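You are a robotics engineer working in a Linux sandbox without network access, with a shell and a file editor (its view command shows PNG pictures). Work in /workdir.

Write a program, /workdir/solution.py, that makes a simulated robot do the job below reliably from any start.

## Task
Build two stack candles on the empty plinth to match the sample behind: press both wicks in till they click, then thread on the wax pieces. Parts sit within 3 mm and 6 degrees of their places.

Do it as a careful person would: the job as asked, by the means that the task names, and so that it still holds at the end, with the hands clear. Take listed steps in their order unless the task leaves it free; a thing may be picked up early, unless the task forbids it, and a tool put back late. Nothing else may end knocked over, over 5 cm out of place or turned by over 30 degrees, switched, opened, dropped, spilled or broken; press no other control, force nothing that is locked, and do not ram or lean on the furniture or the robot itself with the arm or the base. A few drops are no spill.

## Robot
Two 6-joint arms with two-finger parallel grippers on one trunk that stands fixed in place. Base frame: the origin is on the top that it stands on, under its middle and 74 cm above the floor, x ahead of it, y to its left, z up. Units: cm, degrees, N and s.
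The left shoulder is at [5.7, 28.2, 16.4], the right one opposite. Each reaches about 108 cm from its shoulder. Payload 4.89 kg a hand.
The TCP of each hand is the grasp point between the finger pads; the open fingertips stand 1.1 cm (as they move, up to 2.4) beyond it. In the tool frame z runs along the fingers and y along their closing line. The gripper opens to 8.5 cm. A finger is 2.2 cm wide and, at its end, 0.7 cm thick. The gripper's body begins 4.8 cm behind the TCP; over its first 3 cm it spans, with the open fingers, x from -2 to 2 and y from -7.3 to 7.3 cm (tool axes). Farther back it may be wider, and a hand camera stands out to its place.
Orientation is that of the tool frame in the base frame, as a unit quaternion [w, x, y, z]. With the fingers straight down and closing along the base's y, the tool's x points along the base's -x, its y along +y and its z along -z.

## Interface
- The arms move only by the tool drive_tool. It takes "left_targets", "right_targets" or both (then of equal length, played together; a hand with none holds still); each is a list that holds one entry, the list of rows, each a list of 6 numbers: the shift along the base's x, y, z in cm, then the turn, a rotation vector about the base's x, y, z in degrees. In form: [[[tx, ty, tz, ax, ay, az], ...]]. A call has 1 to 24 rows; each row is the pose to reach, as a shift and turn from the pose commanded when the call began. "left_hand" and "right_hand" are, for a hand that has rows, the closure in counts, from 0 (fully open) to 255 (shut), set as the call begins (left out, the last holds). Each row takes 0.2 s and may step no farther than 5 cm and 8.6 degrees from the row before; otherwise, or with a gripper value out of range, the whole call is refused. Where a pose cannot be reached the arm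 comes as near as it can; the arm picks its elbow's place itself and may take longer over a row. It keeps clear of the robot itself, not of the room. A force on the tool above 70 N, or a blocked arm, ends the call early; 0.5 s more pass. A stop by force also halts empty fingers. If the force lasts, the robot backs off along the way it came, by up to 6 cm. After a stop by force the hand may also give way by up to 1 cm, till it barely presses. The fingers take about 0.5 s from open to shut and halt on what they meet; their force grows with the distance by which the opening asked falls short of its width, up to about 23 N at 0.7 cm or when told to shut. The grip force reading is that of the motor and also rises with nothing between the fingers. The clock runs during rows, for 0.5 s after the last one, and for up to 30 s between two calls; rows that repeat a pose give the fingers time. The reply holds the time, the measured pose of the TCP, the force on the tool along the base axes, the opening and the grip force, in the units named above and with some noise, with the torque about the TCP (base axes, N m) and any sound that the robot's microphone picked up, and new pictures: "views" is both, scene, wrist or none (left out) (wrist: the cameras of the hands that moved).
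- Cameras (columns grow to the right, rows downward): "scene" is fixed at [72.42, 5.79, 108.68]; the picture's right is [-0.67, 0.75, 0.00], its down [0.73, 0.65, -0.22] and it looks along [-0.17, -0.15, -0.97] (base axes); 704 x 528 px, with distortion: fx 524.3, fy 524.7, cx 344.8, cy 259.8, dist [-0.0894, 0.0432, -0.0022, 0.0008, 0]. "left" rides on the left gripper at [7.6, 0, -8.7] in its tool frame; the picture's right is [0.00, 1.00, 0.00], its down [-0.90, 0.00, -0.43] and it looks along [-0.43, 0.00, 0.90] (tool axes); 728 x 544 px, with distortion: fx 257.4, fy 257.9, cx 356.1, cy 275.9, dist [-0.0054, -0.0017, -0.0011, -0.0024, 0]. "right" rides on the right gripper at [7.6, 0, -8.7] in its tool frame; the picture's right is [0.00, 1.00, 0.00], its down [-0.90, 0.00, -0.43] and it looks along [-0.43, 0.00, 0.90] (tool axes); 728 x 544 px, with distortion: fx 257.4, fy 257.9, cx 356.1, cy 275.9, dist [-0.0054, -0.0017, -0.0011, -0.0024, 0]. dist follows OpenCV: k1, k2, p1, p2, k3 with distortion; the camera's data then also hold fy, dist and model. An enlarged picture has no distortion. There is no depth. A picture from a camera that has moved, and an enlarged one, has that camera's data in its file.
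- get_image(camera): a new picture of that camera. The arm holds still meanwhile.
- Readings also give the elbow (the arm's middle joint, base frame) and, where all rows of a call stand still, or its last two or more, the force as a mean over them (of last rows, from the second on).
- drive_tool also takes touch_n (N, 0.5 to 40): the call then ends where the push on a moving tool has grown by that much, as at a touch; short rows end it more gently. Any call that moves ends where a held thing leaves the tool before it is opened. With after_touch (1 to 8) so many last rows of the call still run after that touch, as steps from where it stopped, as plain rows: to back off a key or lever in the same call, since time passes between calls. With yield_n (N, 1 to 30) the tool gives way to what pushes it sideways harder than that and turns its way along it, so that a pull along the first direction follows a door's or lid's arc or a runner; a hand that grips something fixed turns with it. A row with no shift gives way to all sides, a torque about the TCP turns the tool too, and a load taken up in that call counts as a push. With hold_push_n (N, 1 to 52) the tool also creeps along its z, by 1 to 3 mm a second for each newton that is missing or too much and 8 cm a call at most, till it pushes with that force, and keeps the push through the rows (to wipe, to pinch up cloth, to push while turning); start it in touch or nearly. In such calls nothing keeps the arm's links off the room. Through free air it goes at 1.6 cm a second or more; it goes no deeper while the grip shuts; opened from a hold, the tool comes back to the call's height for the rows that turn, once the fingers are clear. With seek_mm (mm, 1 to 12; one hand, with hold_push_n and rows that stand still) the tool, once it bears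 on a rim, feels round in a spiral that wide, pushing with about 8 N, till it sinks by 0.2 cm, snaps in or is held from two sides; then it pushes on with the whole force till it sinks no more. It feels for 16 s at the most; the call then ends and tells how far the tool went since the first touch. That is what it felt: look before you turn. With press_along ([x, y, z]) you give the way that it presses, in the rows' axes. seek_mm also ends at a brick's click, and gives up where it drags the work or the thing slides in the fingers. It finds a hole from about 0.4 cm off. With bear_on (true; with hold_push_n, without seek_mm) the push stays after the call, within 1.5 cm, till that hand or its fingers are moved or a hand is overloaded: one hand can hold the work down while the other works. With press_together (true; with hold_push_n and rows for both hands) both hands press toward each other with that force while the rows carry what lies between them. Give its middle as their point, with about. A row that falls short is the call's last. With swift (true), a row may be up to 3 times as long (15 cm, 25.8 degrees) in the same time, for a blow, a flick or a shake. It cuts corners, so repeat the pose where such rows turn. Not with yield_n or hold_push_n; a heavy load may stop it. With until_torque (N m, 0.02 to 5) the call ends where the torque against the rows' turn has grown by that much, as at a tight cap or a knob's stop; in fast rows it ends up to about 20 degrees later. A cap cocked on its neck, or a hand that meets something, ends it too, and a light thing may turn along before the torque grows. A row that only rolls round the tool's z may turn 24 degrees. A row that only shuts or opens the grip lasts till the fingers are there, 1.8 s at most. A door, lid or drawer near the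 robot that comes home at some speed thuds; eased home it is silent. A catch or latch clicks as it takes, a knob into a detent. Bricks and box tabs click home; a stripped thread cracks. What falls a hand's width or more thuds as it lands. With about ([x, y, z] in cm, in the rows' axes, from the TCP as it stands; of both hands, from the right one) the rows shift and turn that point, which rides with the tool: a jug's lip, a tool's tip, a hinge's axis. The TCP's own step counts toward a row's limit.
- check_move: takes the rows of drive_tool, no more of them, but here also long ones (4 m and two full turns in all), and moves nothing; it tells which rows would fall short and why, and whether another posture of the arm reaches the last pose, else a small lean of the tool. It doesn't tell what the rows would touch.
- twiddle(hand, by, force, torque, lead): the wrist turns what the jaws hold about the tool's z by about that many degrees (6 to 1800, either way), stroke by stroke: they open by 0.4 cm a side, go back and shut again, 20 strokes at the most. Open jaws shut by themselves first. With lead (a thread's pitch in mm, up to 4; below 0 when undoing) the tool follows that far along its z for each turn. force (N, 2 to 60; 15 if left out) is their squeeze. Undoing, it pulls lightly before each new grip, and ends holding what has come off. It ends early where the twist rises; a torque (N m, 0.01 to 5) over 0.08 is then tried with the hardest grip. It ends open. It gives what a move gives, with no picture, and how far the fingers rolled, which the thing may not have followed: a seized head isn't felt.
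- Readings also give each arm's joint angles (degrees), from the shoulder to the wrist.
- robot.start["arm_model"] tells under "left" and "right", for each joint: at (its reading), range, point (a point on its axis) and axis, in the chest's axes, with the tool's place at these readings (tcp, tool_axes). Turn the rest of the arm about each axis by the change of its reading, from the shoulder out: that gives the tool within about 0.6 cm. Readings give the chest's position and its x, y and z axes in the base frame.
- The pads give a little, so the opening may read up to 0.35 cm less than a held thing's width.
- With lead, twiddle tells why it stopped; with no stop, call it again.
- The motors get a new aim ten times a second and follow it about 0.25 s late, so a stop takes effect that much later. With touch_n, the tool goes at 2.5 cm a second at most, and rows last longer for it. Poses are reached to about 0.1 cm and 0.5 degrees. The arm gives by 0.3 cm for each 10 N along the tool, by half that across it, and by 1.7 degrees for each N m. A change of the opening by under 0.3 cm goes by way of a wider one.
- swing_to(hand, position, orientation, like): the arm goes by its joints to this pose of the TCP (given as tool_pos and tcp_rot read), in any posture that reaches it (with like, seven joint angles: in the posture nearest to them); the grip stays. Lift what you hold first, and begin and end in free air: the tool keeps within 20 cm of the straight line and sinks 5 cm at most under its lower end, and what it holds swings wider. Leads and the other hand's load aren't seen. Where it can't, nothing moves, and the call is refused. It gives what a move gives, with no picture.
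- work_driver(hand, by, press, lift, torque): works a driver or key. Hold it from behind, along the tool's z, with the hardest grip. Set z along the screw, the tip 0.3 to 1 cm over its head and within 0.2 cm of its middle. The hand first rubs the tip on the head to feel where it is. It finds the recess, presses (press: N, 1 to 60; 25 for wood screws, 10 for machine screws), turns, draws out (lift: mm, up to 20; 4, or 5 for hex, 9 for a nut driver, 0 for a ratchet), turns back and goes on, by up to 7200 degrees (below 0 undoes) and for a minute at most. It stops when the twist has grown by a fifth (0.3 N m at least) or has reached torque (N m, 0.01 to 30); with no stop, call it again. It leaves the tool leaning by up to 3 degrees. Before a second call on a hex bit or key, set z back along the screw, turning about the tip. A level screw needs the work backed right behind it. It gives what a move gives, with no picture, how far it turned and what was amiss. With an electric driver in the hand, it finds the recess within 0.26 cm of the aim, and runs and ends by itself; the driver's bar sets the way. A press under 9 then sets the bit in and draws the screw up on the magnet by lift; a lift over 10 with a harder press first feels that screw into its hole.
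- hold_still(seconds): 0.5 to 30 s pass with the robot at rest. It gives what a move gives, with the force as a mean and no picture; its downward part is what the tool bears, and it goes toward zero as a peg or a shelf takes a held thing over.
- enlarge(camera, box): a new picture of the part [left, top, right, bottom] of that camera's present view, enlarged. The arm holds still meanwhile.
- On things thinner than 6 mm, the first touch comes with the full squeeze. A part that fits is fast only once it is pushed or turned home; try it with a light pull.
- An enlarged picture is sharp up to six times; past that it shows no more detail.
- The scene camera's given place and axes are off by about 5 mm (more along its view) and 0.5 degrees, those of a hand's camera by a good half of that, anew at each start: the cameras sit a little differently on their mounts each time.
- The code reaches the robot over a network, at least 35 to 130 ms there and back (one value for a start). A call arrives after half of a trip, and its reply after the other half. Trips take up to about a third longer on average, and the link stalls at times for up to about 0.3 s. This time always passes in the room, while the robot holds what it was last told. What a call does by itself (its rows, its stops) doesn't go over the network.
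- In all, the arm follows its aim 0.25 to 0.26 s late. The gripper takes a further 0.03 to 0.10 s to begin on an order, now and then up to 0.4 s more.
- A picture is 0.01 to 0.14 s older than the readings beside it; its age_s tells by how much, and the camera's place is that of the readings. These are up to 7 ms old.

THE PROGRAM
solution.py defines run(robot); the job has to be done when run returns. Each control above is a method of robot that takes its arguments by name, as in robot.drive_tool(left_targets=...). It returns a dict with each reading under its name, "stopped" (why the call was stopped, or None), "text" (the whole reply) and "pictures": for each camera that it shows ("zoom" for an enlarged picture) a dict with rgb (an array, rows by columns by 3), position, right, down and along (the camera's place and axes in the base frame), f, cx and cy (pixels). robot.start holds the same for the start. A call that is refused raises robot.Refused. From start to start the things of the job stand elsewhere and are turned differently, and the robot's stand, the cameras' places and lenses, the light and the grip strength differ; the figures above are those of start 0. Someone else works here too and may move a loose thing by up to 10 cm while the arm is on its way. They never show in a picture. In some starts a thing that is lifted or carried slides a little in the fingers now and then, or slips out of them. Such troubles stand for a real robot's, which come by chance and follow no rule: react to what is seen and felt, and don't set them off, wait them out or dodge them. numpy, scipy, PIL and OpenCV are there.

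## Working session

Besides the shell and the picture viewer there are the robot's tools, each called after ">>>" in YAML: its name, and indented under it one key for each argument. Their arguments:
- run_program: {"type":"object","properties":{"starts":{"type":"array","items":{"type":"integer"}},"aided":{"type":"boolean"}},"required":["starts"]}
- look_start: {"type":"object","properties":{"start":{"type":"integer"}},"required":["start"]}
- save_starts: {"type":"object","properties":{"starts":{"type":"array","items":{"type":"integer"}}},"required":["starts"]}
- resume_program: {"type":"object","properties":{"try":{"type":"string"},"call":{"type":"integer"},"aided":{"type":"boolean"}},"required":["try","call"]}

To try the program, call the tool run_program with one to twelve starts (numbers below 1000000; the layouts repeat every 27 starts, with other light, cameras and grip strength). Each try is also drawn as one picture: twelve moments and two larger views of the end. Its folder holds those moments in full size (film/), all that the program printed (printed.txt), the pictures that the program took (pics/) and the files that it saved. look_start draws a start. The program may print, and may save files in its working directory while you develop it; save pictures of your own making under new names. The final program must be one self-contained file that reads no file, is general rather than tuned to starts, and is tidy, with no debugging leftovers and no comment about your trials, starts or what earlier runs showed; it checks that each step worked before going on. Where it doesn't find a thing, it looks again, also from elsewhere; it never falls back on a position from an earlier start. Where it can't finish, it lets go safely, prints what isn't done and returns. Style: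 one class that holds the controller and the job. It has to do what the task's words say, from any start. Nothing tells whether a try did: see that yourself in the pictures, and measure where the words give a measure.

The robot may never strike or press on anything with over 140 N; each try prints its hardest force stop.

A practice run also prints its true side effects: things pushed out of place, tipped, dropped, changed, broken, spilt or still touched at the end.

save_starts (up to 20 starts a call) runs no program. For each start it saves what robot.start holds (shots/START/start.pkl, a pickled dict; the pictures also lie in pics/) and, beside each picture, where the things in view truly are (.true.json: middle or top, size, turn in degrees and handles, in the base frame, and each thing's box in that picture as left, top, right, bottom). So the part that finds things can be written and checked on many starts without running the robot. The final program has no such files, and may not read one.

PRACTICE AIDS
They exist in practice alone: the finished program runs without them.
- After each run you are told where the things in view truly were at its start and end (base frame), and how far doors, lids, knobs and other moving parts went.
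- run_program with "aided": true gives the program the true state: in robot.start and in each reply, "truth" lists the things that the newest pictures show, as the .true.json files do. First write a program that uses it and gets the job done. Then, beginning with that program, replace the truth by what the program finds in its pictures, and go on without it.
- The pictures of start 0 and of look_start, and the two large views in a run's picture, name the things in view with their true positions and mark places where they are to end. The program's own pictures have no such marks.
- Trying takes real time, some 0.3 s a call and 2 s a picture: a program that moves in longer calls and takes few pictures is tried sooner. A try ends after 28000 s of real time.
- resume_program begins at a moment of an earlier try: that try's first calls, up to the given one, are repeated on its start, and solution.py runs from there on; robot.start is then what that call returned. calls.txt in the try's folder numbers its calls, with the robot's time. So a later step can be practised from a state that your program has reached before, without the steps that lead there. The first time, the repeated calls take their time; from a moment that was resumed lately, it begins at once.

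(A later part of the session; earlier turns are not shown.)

View /workdir/pics/a.png

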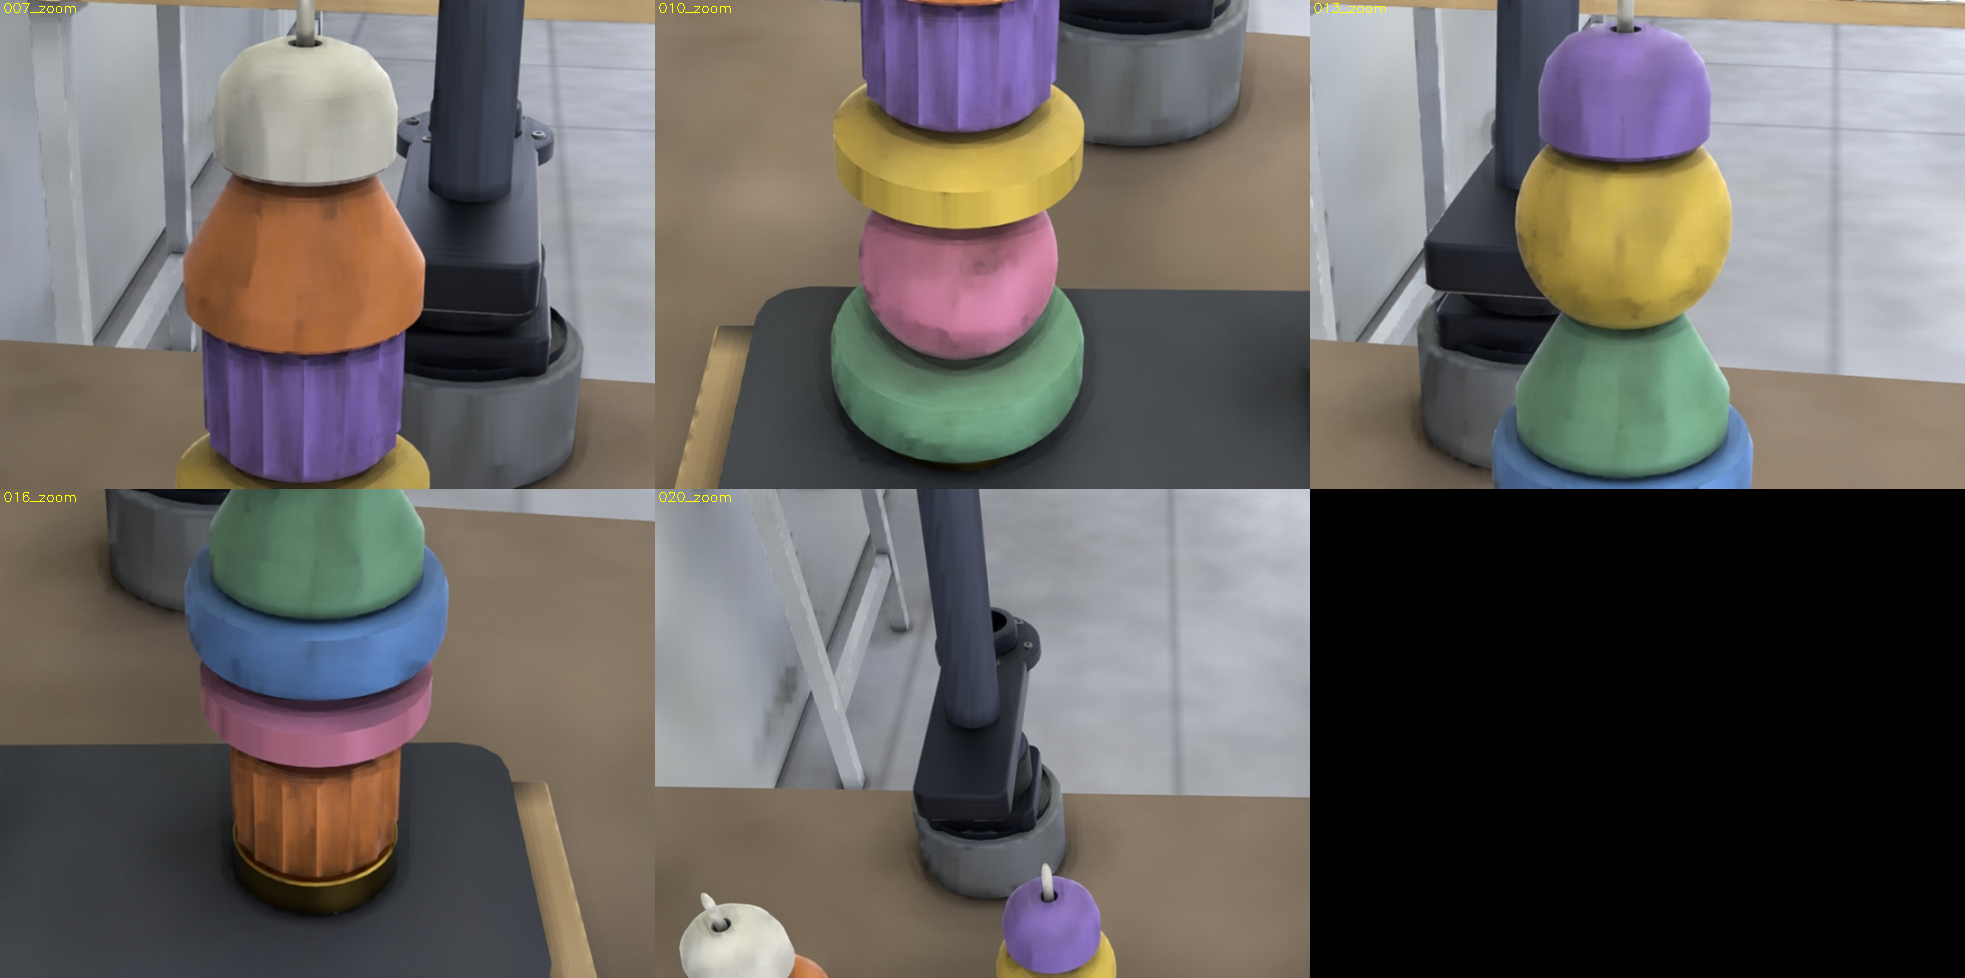

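```bash
cd /workdir && ls && cat base.py && ls runs
```

```text
base.py
col.py
mont.py
pics
runs
shots
solution.py
start0
survey.py
import numpy as np, pickle, cv2
from scipy.spatial.transform import Rotation as Rot
def frame(az,tilt):
    a,t=np.radians(az),np.radians(tilt)
    z=np.array([np.sin(t)*np.cos(a),np.sin(t)*np.sin(a),-np.cos(t)])
    x=np.array([np.cos(t)*np.cos(a),np.cos(t)*np.sin(a),np.sin(t)])
    return np.column_stack([x,np.cross(z,x),z])
def tip(w): return 1.1+np.sqrt(5.7**2-(3.75-(8.5-w)/2)**2)-4.29
class B:
    def __init__(s,robot):
        s.robot=robot; s.r=dict(robot.start); s.n=0; s.log=[]
    def up(s,r):
        s.r.update(r); return r
    def pose(s,h):
        q=s.r[h+'_tcp_rot']; return np.array(s.r[h+'_tool_pos']),Rot.from_quat([*q[1:],q[0]]).as_matrix()
    def go(s,h,p,R=None,step=4.0,grip=None,hold=0,say=None,**o):
        while True:
            p0,R0=s.pose(h); R=R0 if R is None else R
            d=np.array(p)-p0; rv=Rot.from_matrix(R@R0.T).as_rotvec(degrees=True)
            n=int(max(1,np.ceil(np.linalg.norm(d)/step),np.ceil(np.linalg.norm(rv)/7)))
            rows=[list(map(float,np.r_[d,rv]*min(k/n,1))) for k in range(1,n+1+hold)][:24]
            a={h+'_targets':[rows],**o}
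            if grip is not None: a[h+'_hand']=int(np.clip(255*(1-grip/8.5),0,255))
            r=s.up(s.robot.drive_tool(**a))
            if n<=24 or r['stopped']: break
        p1,R1=s.pose(h)
        if say: print(say,'t',r['time'],'pos',p1,'err',np.round(p1-p,2),'rot',np.round(Rot.from_matrix(R1@R.T).as_rotvec(degrees=True),1),'F',r[h+'_ft_force'],r[h+'_ft_torque'],'w',r[h+'_grip_width'],r[h+'_finger_force'],(r['stopped'] or '')[:16],[l for l in r['text'].split('\n') if not l.startswith(('left_','right_','chest','time','left joints','right joints','stopped'))],r.get(h+'_mean force') or '')
        return r
    def pic(s,cam,box=None):
        r=s.robot.enlarge(camera=cam,box=box) if box else s.robot.get_image(camera=cam)
        if 'truth' in r: s.truth=r['truth']
        return r
002_start1
004_start19
005_start0
006_start0
007_start0
008_start0
009_start0
010_start19
```

View /workdir/start0/pics/000_scene.png

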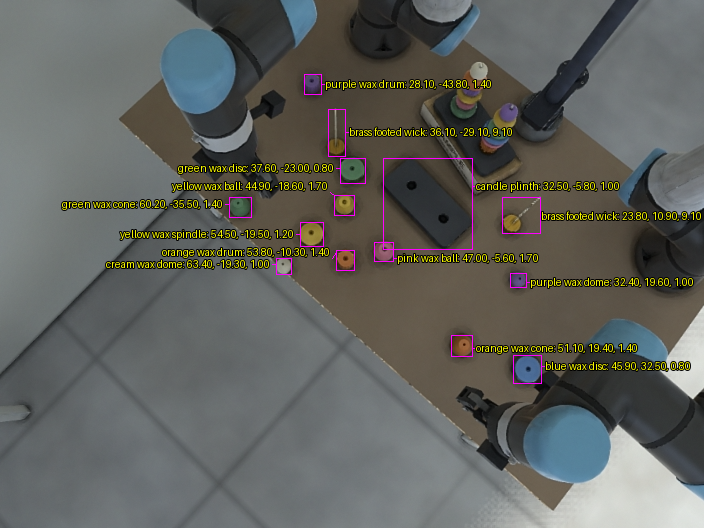

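```bash
cd /workdir && cat survey.py && cat solution.py | tail -80 && cat col.py | head -50 && ls shots/0 shots/0/pics && cat shots/0/pics/*scene*.true.json | head -c 3000
```

```text
import json,pickle,cv2,numpy as np
ims=[]
for s in range(27):
    d=pickle.load(open(f'shots/{s}/start.pkl','rb'))
    t=json.load(open(f'shots/{s}/pics/000_scene.true.json'))
    p=d['pictures']['scene']
    print(s,'cam',p['position'],p['along'],p['f'],p['rgb'].shape,'L',d['left_tool_pos'],'R',d['right_tool_pos'], d['pictures']['left']['f'],d['pictures']['left']['rgb'].shape)
    print('   ',[(x['name'].replace(' wax','').replace('brass footed ','').replace('candle ',''),x['centre'][:2],x['yaw']) if 'plinth' in x['name'] or 'wick' in x['name'] else (x['name'].replace(' wax',''),x['centre'][:2]) for x in t['things']])
    ims.append(cv2.resize(p['rgb'][...,::-1],(704,528)))
for k in range(0,27,9):
    cv2.imwrite(f'pics/m{k}.png',np.vstack([np.hstack(ims[k+i*3:k+i*3+3]) for i in range(3)]))
import numpy as np, pickle, cv2
from scipy.spatial.transform import Rotation as Rot
def frame(az,tilt):
    a,t=np.radians(az),np.radians(tilt)
    z=np.array([np.sin(t)*np.cos(a),np.sin(t)*np.sin(a),-np.cos(t)])
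    x=np.array([np.cos(t)*np.cos(a),np.cos(t)*np.sin(a),np.sin(t)])
    return np.column_stack([x,np.cross(z,x),z])
def tip(w): return 1.1+np.sqrt(5.7**2-(3.75-(8.5-w)/2)**2)-4.29
class B:
    def __init__(s,robot):
        s.robot=robot; s.r=dict(robot.start); s.n=0; s.log=[]
    def up(s,r):
        s.r.update(r); return r
    def pose(s,h):
        q=s.r[h+'_tcp_rot']; return np.array(s.r[h+'_tool_pos']),Rot.from_quat([*q[1:],q[0]]).as_matrix()
    def go(s,h,p,R=None,step=4.0,grip=None,hold=0,say=None,**o):
        while True:
            p0,R0=s.pose(h); R=R0 if R is None else R
            d=np.array(p)-p0; rv=Rot.from_matrix(R@R0.T).as_rotvec(degrees=True)
            n=int(max(1,np.ceil(np.linalg.norm(d)/step),np.ceil(np.linalg.norm(rv)/7)))
            rows=[list(map(float,np.r_[d,rv]*min(k/n,1))) for k in range(1,n+1+hold)][:24]
            a={h+'_targets':[rows],**o}
            if grip is not None: a[h+'_hand']=int(np.clip(255*(1-grip/8.5),0,255))
            r=s.up(s.robot.drive_tool(**a))
            if n<=24 or r['stopped']: break
        p1,R1=s.pose(h)
        if say: print(say,'t',r['time'],'pos',p1,'err',np.round(p1-p,2),'rot',np.round(Rot.from_matrix(R1@R.T).as_rotvec(degrees=True),1),'F',r[h+'_ft_force'],r[h+'_ft_torque'],'w',r[h+'_grip_width'],r[h+'_finger_force'],(r['stopped'] or '')[:16],[l for l in r['text'].split('\n') if not l.startswith(('left_','right_','chest','time','left joints','right joints','stopped'))],r.get(h+'_mean force') or '')
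        return r
    def pic(s,cam,box=None):
        r=s.robot.enlarge(camera=cam,box=box) if box else s.robot.get_image(camera=cam)
        if 'truth' in r: s.truth=r['truth']
        return r
def run(robot):
    b=B(robot); T=robot.start['truth']; h='left'; out={}
    p,_=b.pose('right'); b.go('right',p+[0,-15,15])
    def shot(tag,c,half):
        v=b.pic(h)['pictures'][h]; d=np.array(c)-v['position']; z=d@v['along']; u=v['cx']+v['f']*(d@v['right'])/z; w=v['cy']+v['f']*(d@v['down'])/z
        s=max(61,half*v['f']/z); out[tag]=b.pic(h,[int(u-s),int(w-s*.75),int(u+s),int(w+s*.75)])['pictures']['zoom']
    b.go(h,[66,30,30],frame(180,60))
    b.go(h,[42,8,27],frame(188,85))
    for y,n in ((-2.5,'A'),(7.3,'B')):
        for z in (19.5,11.5):
            zz=z+(0 if z>15 else 4.5)
            b.go(h,[41,y+2,zz-5],frame(188,100)) if False else b.go(h,[43,y+2,max(zz-2,21)],frame(188,88))
            shot(n+str(z),[27.4,y,z],6)
    b.go(h,[42,10,32],frame(180,60))
    for n,c in (('post',[0,0,10]),): shot(n,c,20)
    b.go(h,[62,25,32],frame(270,80)); b.go('right',[60,-10,40],frame(270,0)); shot('grip',[60,-10,48],14)
    pickle.dump(out,open('z.pkl','wb'))
import pickle,json,cv2,numpy as np,collections
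D=collections.defaultdict(list); tabs=[]
def proj(p,X):
    d=np.asarray(X,float)-p['position']; c=np.stack([d@p['right'],d@p['down'],d@p['along']],-1)
    K=np.array([[p['f'],0,p['cx']],[0,p['fy'],p['cy']],[0,0,1]])
    return cv2.projectPoints(c.reshape(-1,3),np.zeros(3),np.zeros(3),K,p['dist'])[0].reshape(-1,2)
for s in range(27):
    d=pickle.load(open(f'shots/{s}/start.pkl','rb'))
    for cam in ('left','right'):
        p=d['pictures'][cam]; T=json.load(open(f'shots/{s}/pics/000_{cam}.true.json'))['things']
        im=p['rgb'].astype(float)+4; tb=[]; got=[]
        for t in T:
            if 'box' not in t or 'sample' in t['name']: continue
            c=np.array(t['centre']); r=t['size'][1]/2*0.6; n=t['name'].split()[0]
            if 'wick' in t['name']: c[2]=1.7
            if 'plinth' in t['name']: c[2]=2
            a=np.linspace(0,6.28,24); ring=np.stack([np.cos(a),np.sin(a),0*a],1)
            uv=proj(p,c+ring*r).round().astype(int); uo=proj(p,c*[1,1,0]+ring*7).round().astype(int)
            ok=lambda u:(u[:,0]>=0)&(u[:,0]<728)&(u[:,1]>=0)&(u[:,1]<300)
            if ok(uv).all(): got.append((n,im[uv[:,1],uv[:,0]]))
            uo=uo[ok(uo)]; tb+=list(im[uo[:,1],uo[:,0]])
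        if len(tb)<30: continue
        tab=np.median(tb,0); tabs.append(tab)
        for n,px in got: D[n].append(np.log(px/tab))
        D['table'].append(np.log(np.array(tb)/tab)[::5][:24]) if len(tb)>=120 else 0
tabs=np.log(tabs); print('table raw r-g',np.percentile(tabs[:,0]-tabs[:,1],[0,50,100]).round(2),'b-g',np.percentile(tabs[:,2]-tabs[:,1],[0,50,100]).round(2),np.exp(np.percentile(tabs[:,1],[0,50,100])).round())
for n,v in D.items():
    v=np.concatenate(v); q=lambda x:np.percentile(x,[5,50,95]).round(2)
    print(f'{n:7s}',len(v)//24,'r-g',q(v[:,0]-v[:,1]),'b-g',q(v[:,2]-v[:,1]),'lum',q(v.mean(1)))
shots/0:
pics
start.pkl

shots/0/pics:
000_left.json
000_left.png
000_left.true.json
000_right.json
000_right.png
000_right.true.json
000_scene.json
000_scene.png
000_scene.true.json
{"time_s": 0.0, "things": [{"name": "candle plinth", "centre": [32.5, -5.8, 1.0], "size": [20.0, 9.0, 2.0], "yaw": 83.0, "tilt": 0, "foot_top_z": [0.0, 2.0], "box": [383, 158, 472, 249]}, {"name": "green wax disc", "centre": [37.6, -23.0, 0.8], "size": [5.5, 5.2, 1.6], "yaw": -1.0, "tilt": 0, "foot_top_z": [0.0, 1.6], "box": [340, 158, 365, 183]}, {"name": "pink wax ball", "centre": [47.0, -5.6, 1.7], "size": [4.2, 4.0, 3.4], "yaw": -9.0, "tilt": 0, "foot_top_z": [0.0, 3.4], "box": [374, 242, 393, 261]}, {"name": "yellow wax spindle", "centre": [54.5, -19.5, 1.2], "size": [5.0, 4.8, 2.4], "yaw": 60.0, "tilt": 0, "foot_top_z": [0.0, 2.4], "box": [300, 222, 323, 246]}, {"name": "purple wax drum", "centre": [28.1, -43.8, 1.4], "size": [3.8, 3.6, 2.8], "yaw": -6.0, "tilt": 0, "foot_top_z": [0.0, 2.8], "box": [304, 74, 321, 94]}, {"name": "orange wax cone", "centre": [51.1, 19.4, 1.4], "size": [4.4, 4.2, 2.8], "yaw": 15.0, "tilt": 0, "foot_top_z": [0.0, 2.8], "box": [451, 335, 472, 356]}, {"name":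 "cream wax dome", "centre": [63.4, -19.3, 1.0], "size": [3.2, 3.0, 2.0], "yaw": 113.0, "tilt": 0, "foot_top_z": [0.0, 2.0], "box": [276, 258, 291, 274]}, {"name": "orange wax drum", "centre": [53.8, -10.3, 1.4], "size": [3.8, 3.6, 2.8], "yaw": -155.0, "tilt": 0, "foot_top_z": [0.0, 2.8], "box": [336, 250, 354, 270]}, {"name": "pink wax spindle", "centre": [49.3, -44.4, 1.2], "size": [5.0, 4.8, 2.4], "yaw": -61.0, "tilt": 0, "foot_top_z": [0.0, 2.4]}, {"name": "blue wax disc", "centre": [45.9, 32.5, 0.8], "size": [5.5, 5.2, 1.6], "yaw": -121.0, "tilt": 0, "foot_top_z": [0.0, 1.6], "box": [513, 355, 541, 383]}, {"name": "green wax cone", "centre": [60.2, -35.5, 1.4], "size": [4.4, 4.2, 2.8], "yaw": -108.0, "tilt": 0, "foot_top_z": [0.0, 2.8], "box": [229, 197, 251, 217]}, {"name": "yellow wax ball", "centre": [44.9, -18.6, 1.7], "size": [4.2, 4.0, 3.4], "yaw": -138.0, "tilt": 0, "foot_top_z": [0.0, 3.4], "box": [334, 195, 354, 215]}, {"name": "purple wax dome", "centre": [32.4, 19.6, 1.0], "size": [3.2, 3.0, 2.0], "yaw": 118.0, "tilt": 0, "foot_top_z": [0.0, 2.0], "box": [510, 273, 526, 287]}, {"name": "brass footed wick", "centre": [36.1, -29.1, 9.1], "size": [3.8, 3.8, 18.1], "yaw": 89.0, "tilt": 0, "foot_top_z": [0.0, 18.1], "box": [328, 109, 345, 156]}, {"name": "brass footed wick", "centre": [23.8, 10.9, 9.1], "size": [3.8, 3.8, 18.1], "yaw": 50.0, "tilt": 0, "foot_top_z": [0.0, 18.1], "box": [502, 197, 540, 233]}]}
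```

```bash
cd /workdir && python3 -c "
import pickle
s=pickle.load(open('shots/0/start.pkl','rb'))
print(s.keys())
import pprint
pprint.pprint(s['arm_model'])
print({k:(v if k!='rgb' else v.shape) for k,v in s['pictures']['left'].items()})
"; cat runs/009_start0/printed.txt | head -80
```

```text
dict_keys(['stopped', 'text', 'time', 'left_tool_pos', 'left_tcp_rot', 'left_ft_force', 'left_ft_torque', 'left_grip_width', 'left_finger_force', 'left_joint angles', 'left_elbow', 'right_tool_pos', 'right_tcp_rot', 'right_ft_force', 'right_ft_torque', 'right_grip_width', 'right_finger_force', 'right_joint angles', 'right_elbow', 'chest position', 'chest axes', 'pictures', 'arm_model'])
{'left': {'at': [1.26, 11.28, 0.0, 90.09, 101.38, 89.98, 1.27],
          'axis': [[0.0, 0.0, -1.0],
                   [0.0219, 0.9998, 0.0],
                   [0.0, 0.0, 0.0],
                   [0.0219, 0.9998, 0.0],
                   [-0.0219, -0.9998, 0.0],
                   [0.9998, -0.0219, 0.0001],
                   [-0.0001, 0.0003, 1.0]],
          'point': [[6.0, 42.0, 0.0],
                    [5.7, 28.2, 0.0],
                    [5.7, 28.2, 0.0],
                    [14.3, 41.12, 41.68],
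                    [52.72, 40.28, 33.95],
                    [52.44, 27.58, 33.95],
                    [62.44, 27.36, 23.95]],
          'range': [[-170.0, 170.0],
                    [-95.0, 112.0],
                    [0.0, 0.0],
                    [2.0, 164.0],
                    [-66.0, 273.0],
                    [-170.0, 170.0],
                    [-175.0, 175.0]],
          'slides': [False, False, False, False, False, False, False],
          'tcp': [62.44, 27.35, 9.75],
          'tool_axes': [[-1.0, -0.0002, -0.0001],
                        [-0.0002, 1.0, -0.0003],
                        [0.0001, -0.0003, -1.0]]},
 'right': {'at': [2.17, 6.76, 0.0, 85.26, 92.02, 90.0, 2.17],
           'axis': [[0.0, 0.0, 1.0],
                    [-0.0379, 0.9993, 0.0],
                    [0.0, 0.0, 0.0],
                    [-0.0379, 0.9993, 0.0],
                    [0.0379, -0.9993, 0.0],
                    [-0.9993, -0.0379, 0.0],
                    [0.0, 0.0001, -1.0]],
           'point': [[6.0, -42.0, 0.0],
                     [5.48, -28.21, 0.0],
                     [5.48, -28.21, 0.0],
                     [10.97, -41.11, 42.21],
                     [50.12, -39.63, 40.83],
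                     [49.64, -26.94, 40.83],
                     [59.63, -26.56, 30.83]],
           'range': [[-170.0, 170.0],
                     [-95.0, 112.0],
                     [0.0, 0.0],
                     [2.0, 164.0],
                     [-66.0, 273.0],
                     [-170.0, 170.0],
                     [-175.0, 175.0]],
           'slides': [False, False, False, False, False, False, False],
           'tcp': [59.63, -26.56, 16.62],
           'tool_axes': [[-1.0, 0.0, 0.0],
                         [0.0, 1.0, 0.0001],
                         [0.0, 0.0001, -1.0]]}}
{'position': array([54.75, 27.24, 34.84]), 'right': array([-7.e-04,  1.e+00,  5.e-04]), 'down': array([9.026e-01, 4.000e-04, 4.304e-01]), 'along': array([ 4.304e-01,  8.000e-04, -9.026e-01]), 'f': 257.4, 'cx': 356.1, 'cy': 275.9, 'fy': 257.9, 'dist': array([-0.0054, -0.0017, -0.0011, -0.0024,  0.    ]), 'model': 'radial', 'age_s': 0.093, 'rgb': (544, 728, 3)}
shut t 6.8 pos [ 36.82 -29.93   3.2 ] err [ 0.02 -0.   -0.04] rot [-0.3 -0.1 -0. ] F [0.6, 0.5, -0.4] [-0.01, -0.07, 0.02] w 3.76 23.1  [] [-0.03, 0.0, 0.1]
near t 12.2 pos [ 33.04 -10.73   5.44] err [ 0.07  0.03 -0.  ] rot [ 0.1 -0.2 -0.4] F [0.7, 0.5, -1.5] [-0.04, -0.03, 0.02] w 3.76 22.4  [] 
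press t 14.6 pos [ 33.09 -10.72   4.4 ] err [0.12 0.04 0.46] rot [-0. -0.  0.] F [0.5, 0.5, 0.2] [0.01, 0.03, -0.01] w 3.81 22.9 stopped in row 8 ['heard: snap'] 
open t 15.6 pos [ 33.01 -10.63   4.38] err [-0.08  0.09 -0.02] rot [-0. -0.  0.] F [0.9, -0.3, 0.3] [0.02, 0.02, 0.0] w 6.0 0.0  [] 
up t 17.4 pos [ 32.8  -10.82  27.3 ] err [ 0.   -0.06  0.1 ] rot [-0.  -0.3 -0.1] F [0.3, 0.6, 0.1] [-0.03, 0.03, -0.02] w 7.53 0.0  [] 
[ 37.6 -23.    0.8] [{'name': 'brass footed wick', 'centre': [31.9, -10.7, 10.3], 'size': [3.8, 3.8, 18.1], 'yaw': 140.0, 'tilt': 0, 'foot_top_z': [1.2, 19.3]}, {'name': 'brass footed wick', 'centre': [23.8, 10.9, 9.1], 'size': [3.8, 3.8, 18.1], 'yaw': 50.0, 'tilt': 0, 'foot_top_z': [0.0, 18.1]}] [{'name': 'candle plinth', 'centre': [32.5, -5.7, 1.0], 'size': [20.0, 9.0, 2.0], 'yaw': 83.0, 'tilt': 0, 'foot_top_z': [0.0, 2.0]}]
disc t 23.1 pos [ 38.52 -23.14   2.48] err [ 0.03  0.02 -0.02] rot [ 0.  -0.3  0.1] F [0.7, -0.1, -0.5] [0.01, -0.04, -0.02] w 5.38 22.7  [] [0.22, 0.02, 0.26]
lift t 24.9 pos [ 38.43 -23.23  25.17] err [-0.06 -0.07 -0.03] rot [-0.2  0.  -0.2] F [-0.7, 1.1, 0.3] [-0.02, 0.01, 0.02] w 5.38 22.4  [] 
over t 27.0 pos [ 32.84 -10.88  22.44] err [ 0.04 -0.12  0.04] rot [-0.   0.2 -0.1] F [0.5, 0.0, -0.8] [-0.01, -0.06, 0.0] w 5.38 22.4  [] 
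down [ 32.85 -10.87  22.07] [0.11, 0.06, -0.29] 5.38  
down [ 32.85 -10.77  21.64] [-0.04, -0.03, -0.46] 5.38  
down [ 32.85 -10.77  21.2 ] [-0.04, 0.0, -0.35] 5.38  
down [ 32.92 -10.71  20.86] [-0.13, 0.12, -0.48] 5.38  
down [ 32.92 -10.7   20.42] [-0.01, -0.1, -0.26] 5.38  
down [ 32.92 -10.71  19.86] [-0.08, 0.04, -0.17] 5.38  
[0, 0.05, 0] [ 32.92 -10.71  19.86] [0.14, -0.24, -0.11] 5.38  
[0, 0.05, 0] [ 32.85 -10.62  19.85] [-0.02, 0.21, -0.44] 5.38 pop 
[0, 0.05, 0] [ 32.94 -10.55  19.83] [-0.15, -0.09, -0.39] 5.38  
[0, 0.05, 0] [ 32.94 -10.55  19.83] [-0.01, -0.08, -0.25] 5.38  
[0, 0.05, 0] [ 32.88 -10.49  19.83] [0.07, -0.07, -0.19] 5.38  
[0, 0.05, 0] [ 32.88 -10.49  19.83] [0.09, -0.16, -0.46] 5.38  
[([32.5, -5.7, 1.0], 0), ([31.9, -10.5, 18.2], 0), ([31.9, -10.6, 10.3], 0), ([23.8, 10.9, 9.1], 0)]
[0, -0.05, 0] [ 32.88 -10.49  19.83] [-0.17, -0.03, -0.31] 5.38  
[0, -0.05, 0] [ 32.88 -10.49  19.83] [-0.08, 0.0, -0.52] 5.38  
[0, -0.05, 0] [ 32.92 -10.57  19.8 ] [0.13, -0.18, -0.34] 5.38  
[0, -0.05, 0] [ 32.85 -10.64  19.8 ] [-0.19, 0.03, -0.2] 5.38  
[0, -0.05, 0] [ 32.85 -10.64  19.81] [-0.02, -0.12, -0.48] 5.38  
[0, -0.05, 0] [ 32.93 -10.7   19.79] [0.0, -0.06, -0.38] 5.38  
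[0, -0.05, 0] [ 32.92 -10.7   19.79] [0.0, -0.2, -0.19] 5.38  
[0, -0.05, 0] [ 32.89 -10.81  19.83] [-0.04, 0.06, -0.39] 5.38  
[0, -0.05, 0] [ 32.93 -10.9   19.81] [-0.04, 0.1, -0.39] 5.38  
[0, -0.05, 0] [ 32.93 -10.91  19.81] [0.0, 0.14, -0.27] 5.38  
[0, -0.05, 0] [ 32.88 -10.96  19.79] [-0.05, -0.03, -0.2] 5.38  
[0, -0.05, 0] [ 32.92 -11.04  19.78] [0.1, 0.26, -0.2] 5.38  
[([32.5, -5.7, 1.0], 0), ([31.9, -11.0, 18.2], 0), ([31.9, -10.8, 10.3], 1), ([23.8, 10.9, 9.1], 0)]
[0, 0.05, 0] [ 32.92 -11.04  19.78] [-0.09, -0.23, -0.28] 5.38  
[0, 0.05, 0] [ 32.86 -10.96  19.77] [0.01, 0.17, -0.28] 5.38  
[0, 0.05, 0] [ 32.86 -10.96  19.77] [0.16, -0.23, -0.63] 5.38  
[0, 0.05, 0] [ 32.87 -10.79  19.85] [0.27, 0.16, -0.49] 5.38  
[0, 0.05, 0] [ 32.87 -10.79  19.85] [0.11, 0.39, -0.43] 5.38  
[0, 0.05, 0] [ 32.95 -10.76  19.85] [0.15, -0.21, -0.14] 5.38  
[([32.5, -5.7, 1.0], 0), ([32.0, -10.8, 18.2], 0), ([31.9, -10.7, 10.3], 0), ([23.8, 10.9, 9.1], 0)]
[0.05, 0, 0] [ 32.95 -10.76  19.85] [0.06, 0.07, -0.54] 5.38  
[0.05, 0, 0] [ 32.95 -10.76  19.85] [0.25, -0.11, -0.61] 5.38  
[0.05, 0, 0] [ 33.01 -10.67  19.84] [0.03, -0.18, -0.06] 5.38  
[0.05, 0, 0] [ 33.1  -10.75  19.83] [0.23, 0.13, -0.17] 5.38  
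[0.05, 0, 0] [ 33.1  -10.75  19.83] [-0.01, -0.07, -0.38] 5.38  
[0.05, 0, 0] [ 33.23 -10.77  19.79] [0.28, -0.03, -0.34] 5.38  
[([32.5, -5.7, 1.0], 0), ([32.2, -10.8, 18.2], 0), ([32.0, -10.8, 10.3], 1), ([23.8, 10.9, 9.1], 0)]
[-0.05, 0, 0] [ 33.23 -10.77  19.79] [-0.35, 0.07, -0.45] 5.38  
[-0.05, 0, 0] [ 33.09 -10.75  19.81] [-0.21, -0.42, -0.42] 5.38  
[-0.05, 0, 0] [ 33.09 -10.75  19.81] [-0.41, 0.04, -0.29] 5.38  
[-0.05, 0, 0] [ 33.03 -10.67  19.79] [-0.04, 0.01, -0.14] 5.38  
[-0.05, 0, 0] [ 32.94 -10.74  19.89] [-0.11, 0.22, -0.23] 5.38  
[-0.05, 0, 0] [ 32.94 -10.74  19.89] [0.06, 0.0, -0.2] 5.38  
[-0.05, 0, 0] [ 32.86 -10.76  19.84] [-0.2, 0.12, -0.33] 5.38  
[-0.05, 0, 0] [ 32.86 -10.76  19.84] [0.1, -0.26, -0.17] 5.38  
[-0.05, 0, 0] [ 32.72 -10.75  19.83] [0.1, -0.08, -0.46] 5.38  
[-0.05, 0, 0] [ 32.72 -10.75  19.83] [0.13, -0.3, -0.63] 5.38  
[-0.05, 0, 0] [ 32.65 -10.67  19.84] [0.18, 0.0, -0.42] 5.38  
[-0.05, 0, 0] [ 32.59 -10.74  19.83] [0.09, -0.19, -0.32] 5.38  
[([32.5, -5.7, 1.0], 0), ([31.6, -10.7, 18.2], 0), ([31.8, -10.7, 10.3], 1), ([23.8, 10.9, 9.1], 0)]
[0.05, 0, 0] [ 32.59 -10.74  19.83] [0.29, -0.13, -0.43] 5.38  
[0.05, 0, 0] [ 32.66 -10.66  19.81] [0.16, 0.14, -0.34] 5.38  
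[0.05, 0, 0] [ 32.72 -10.74  19.81] [-0.16, 0.01, -0.03] 5.38  
[0.05, 0, 0] [ 32.73 -10.74  19.81] [0.01, -0.1, -0.43] 5.38  
[0.05, 0, 0] [ 32.8  -10.68  19.78] [0.05, -0.15, -0.11] 5.38  
[0.05, 0, 0] [ 32.8  -10.68  19.78] [0.12, 0.1, -0.3] 5.38  
[([32.5, -5.7, 1.0], 0), ([31.8, -10.7, 18.2], 0), ([31.9, -10.7, 10.3], 0), ([23.8, 10.9, 9.1], 0)]
seat [ 32.87 -10.74   5.31] None 5.34 snap stopped in
```

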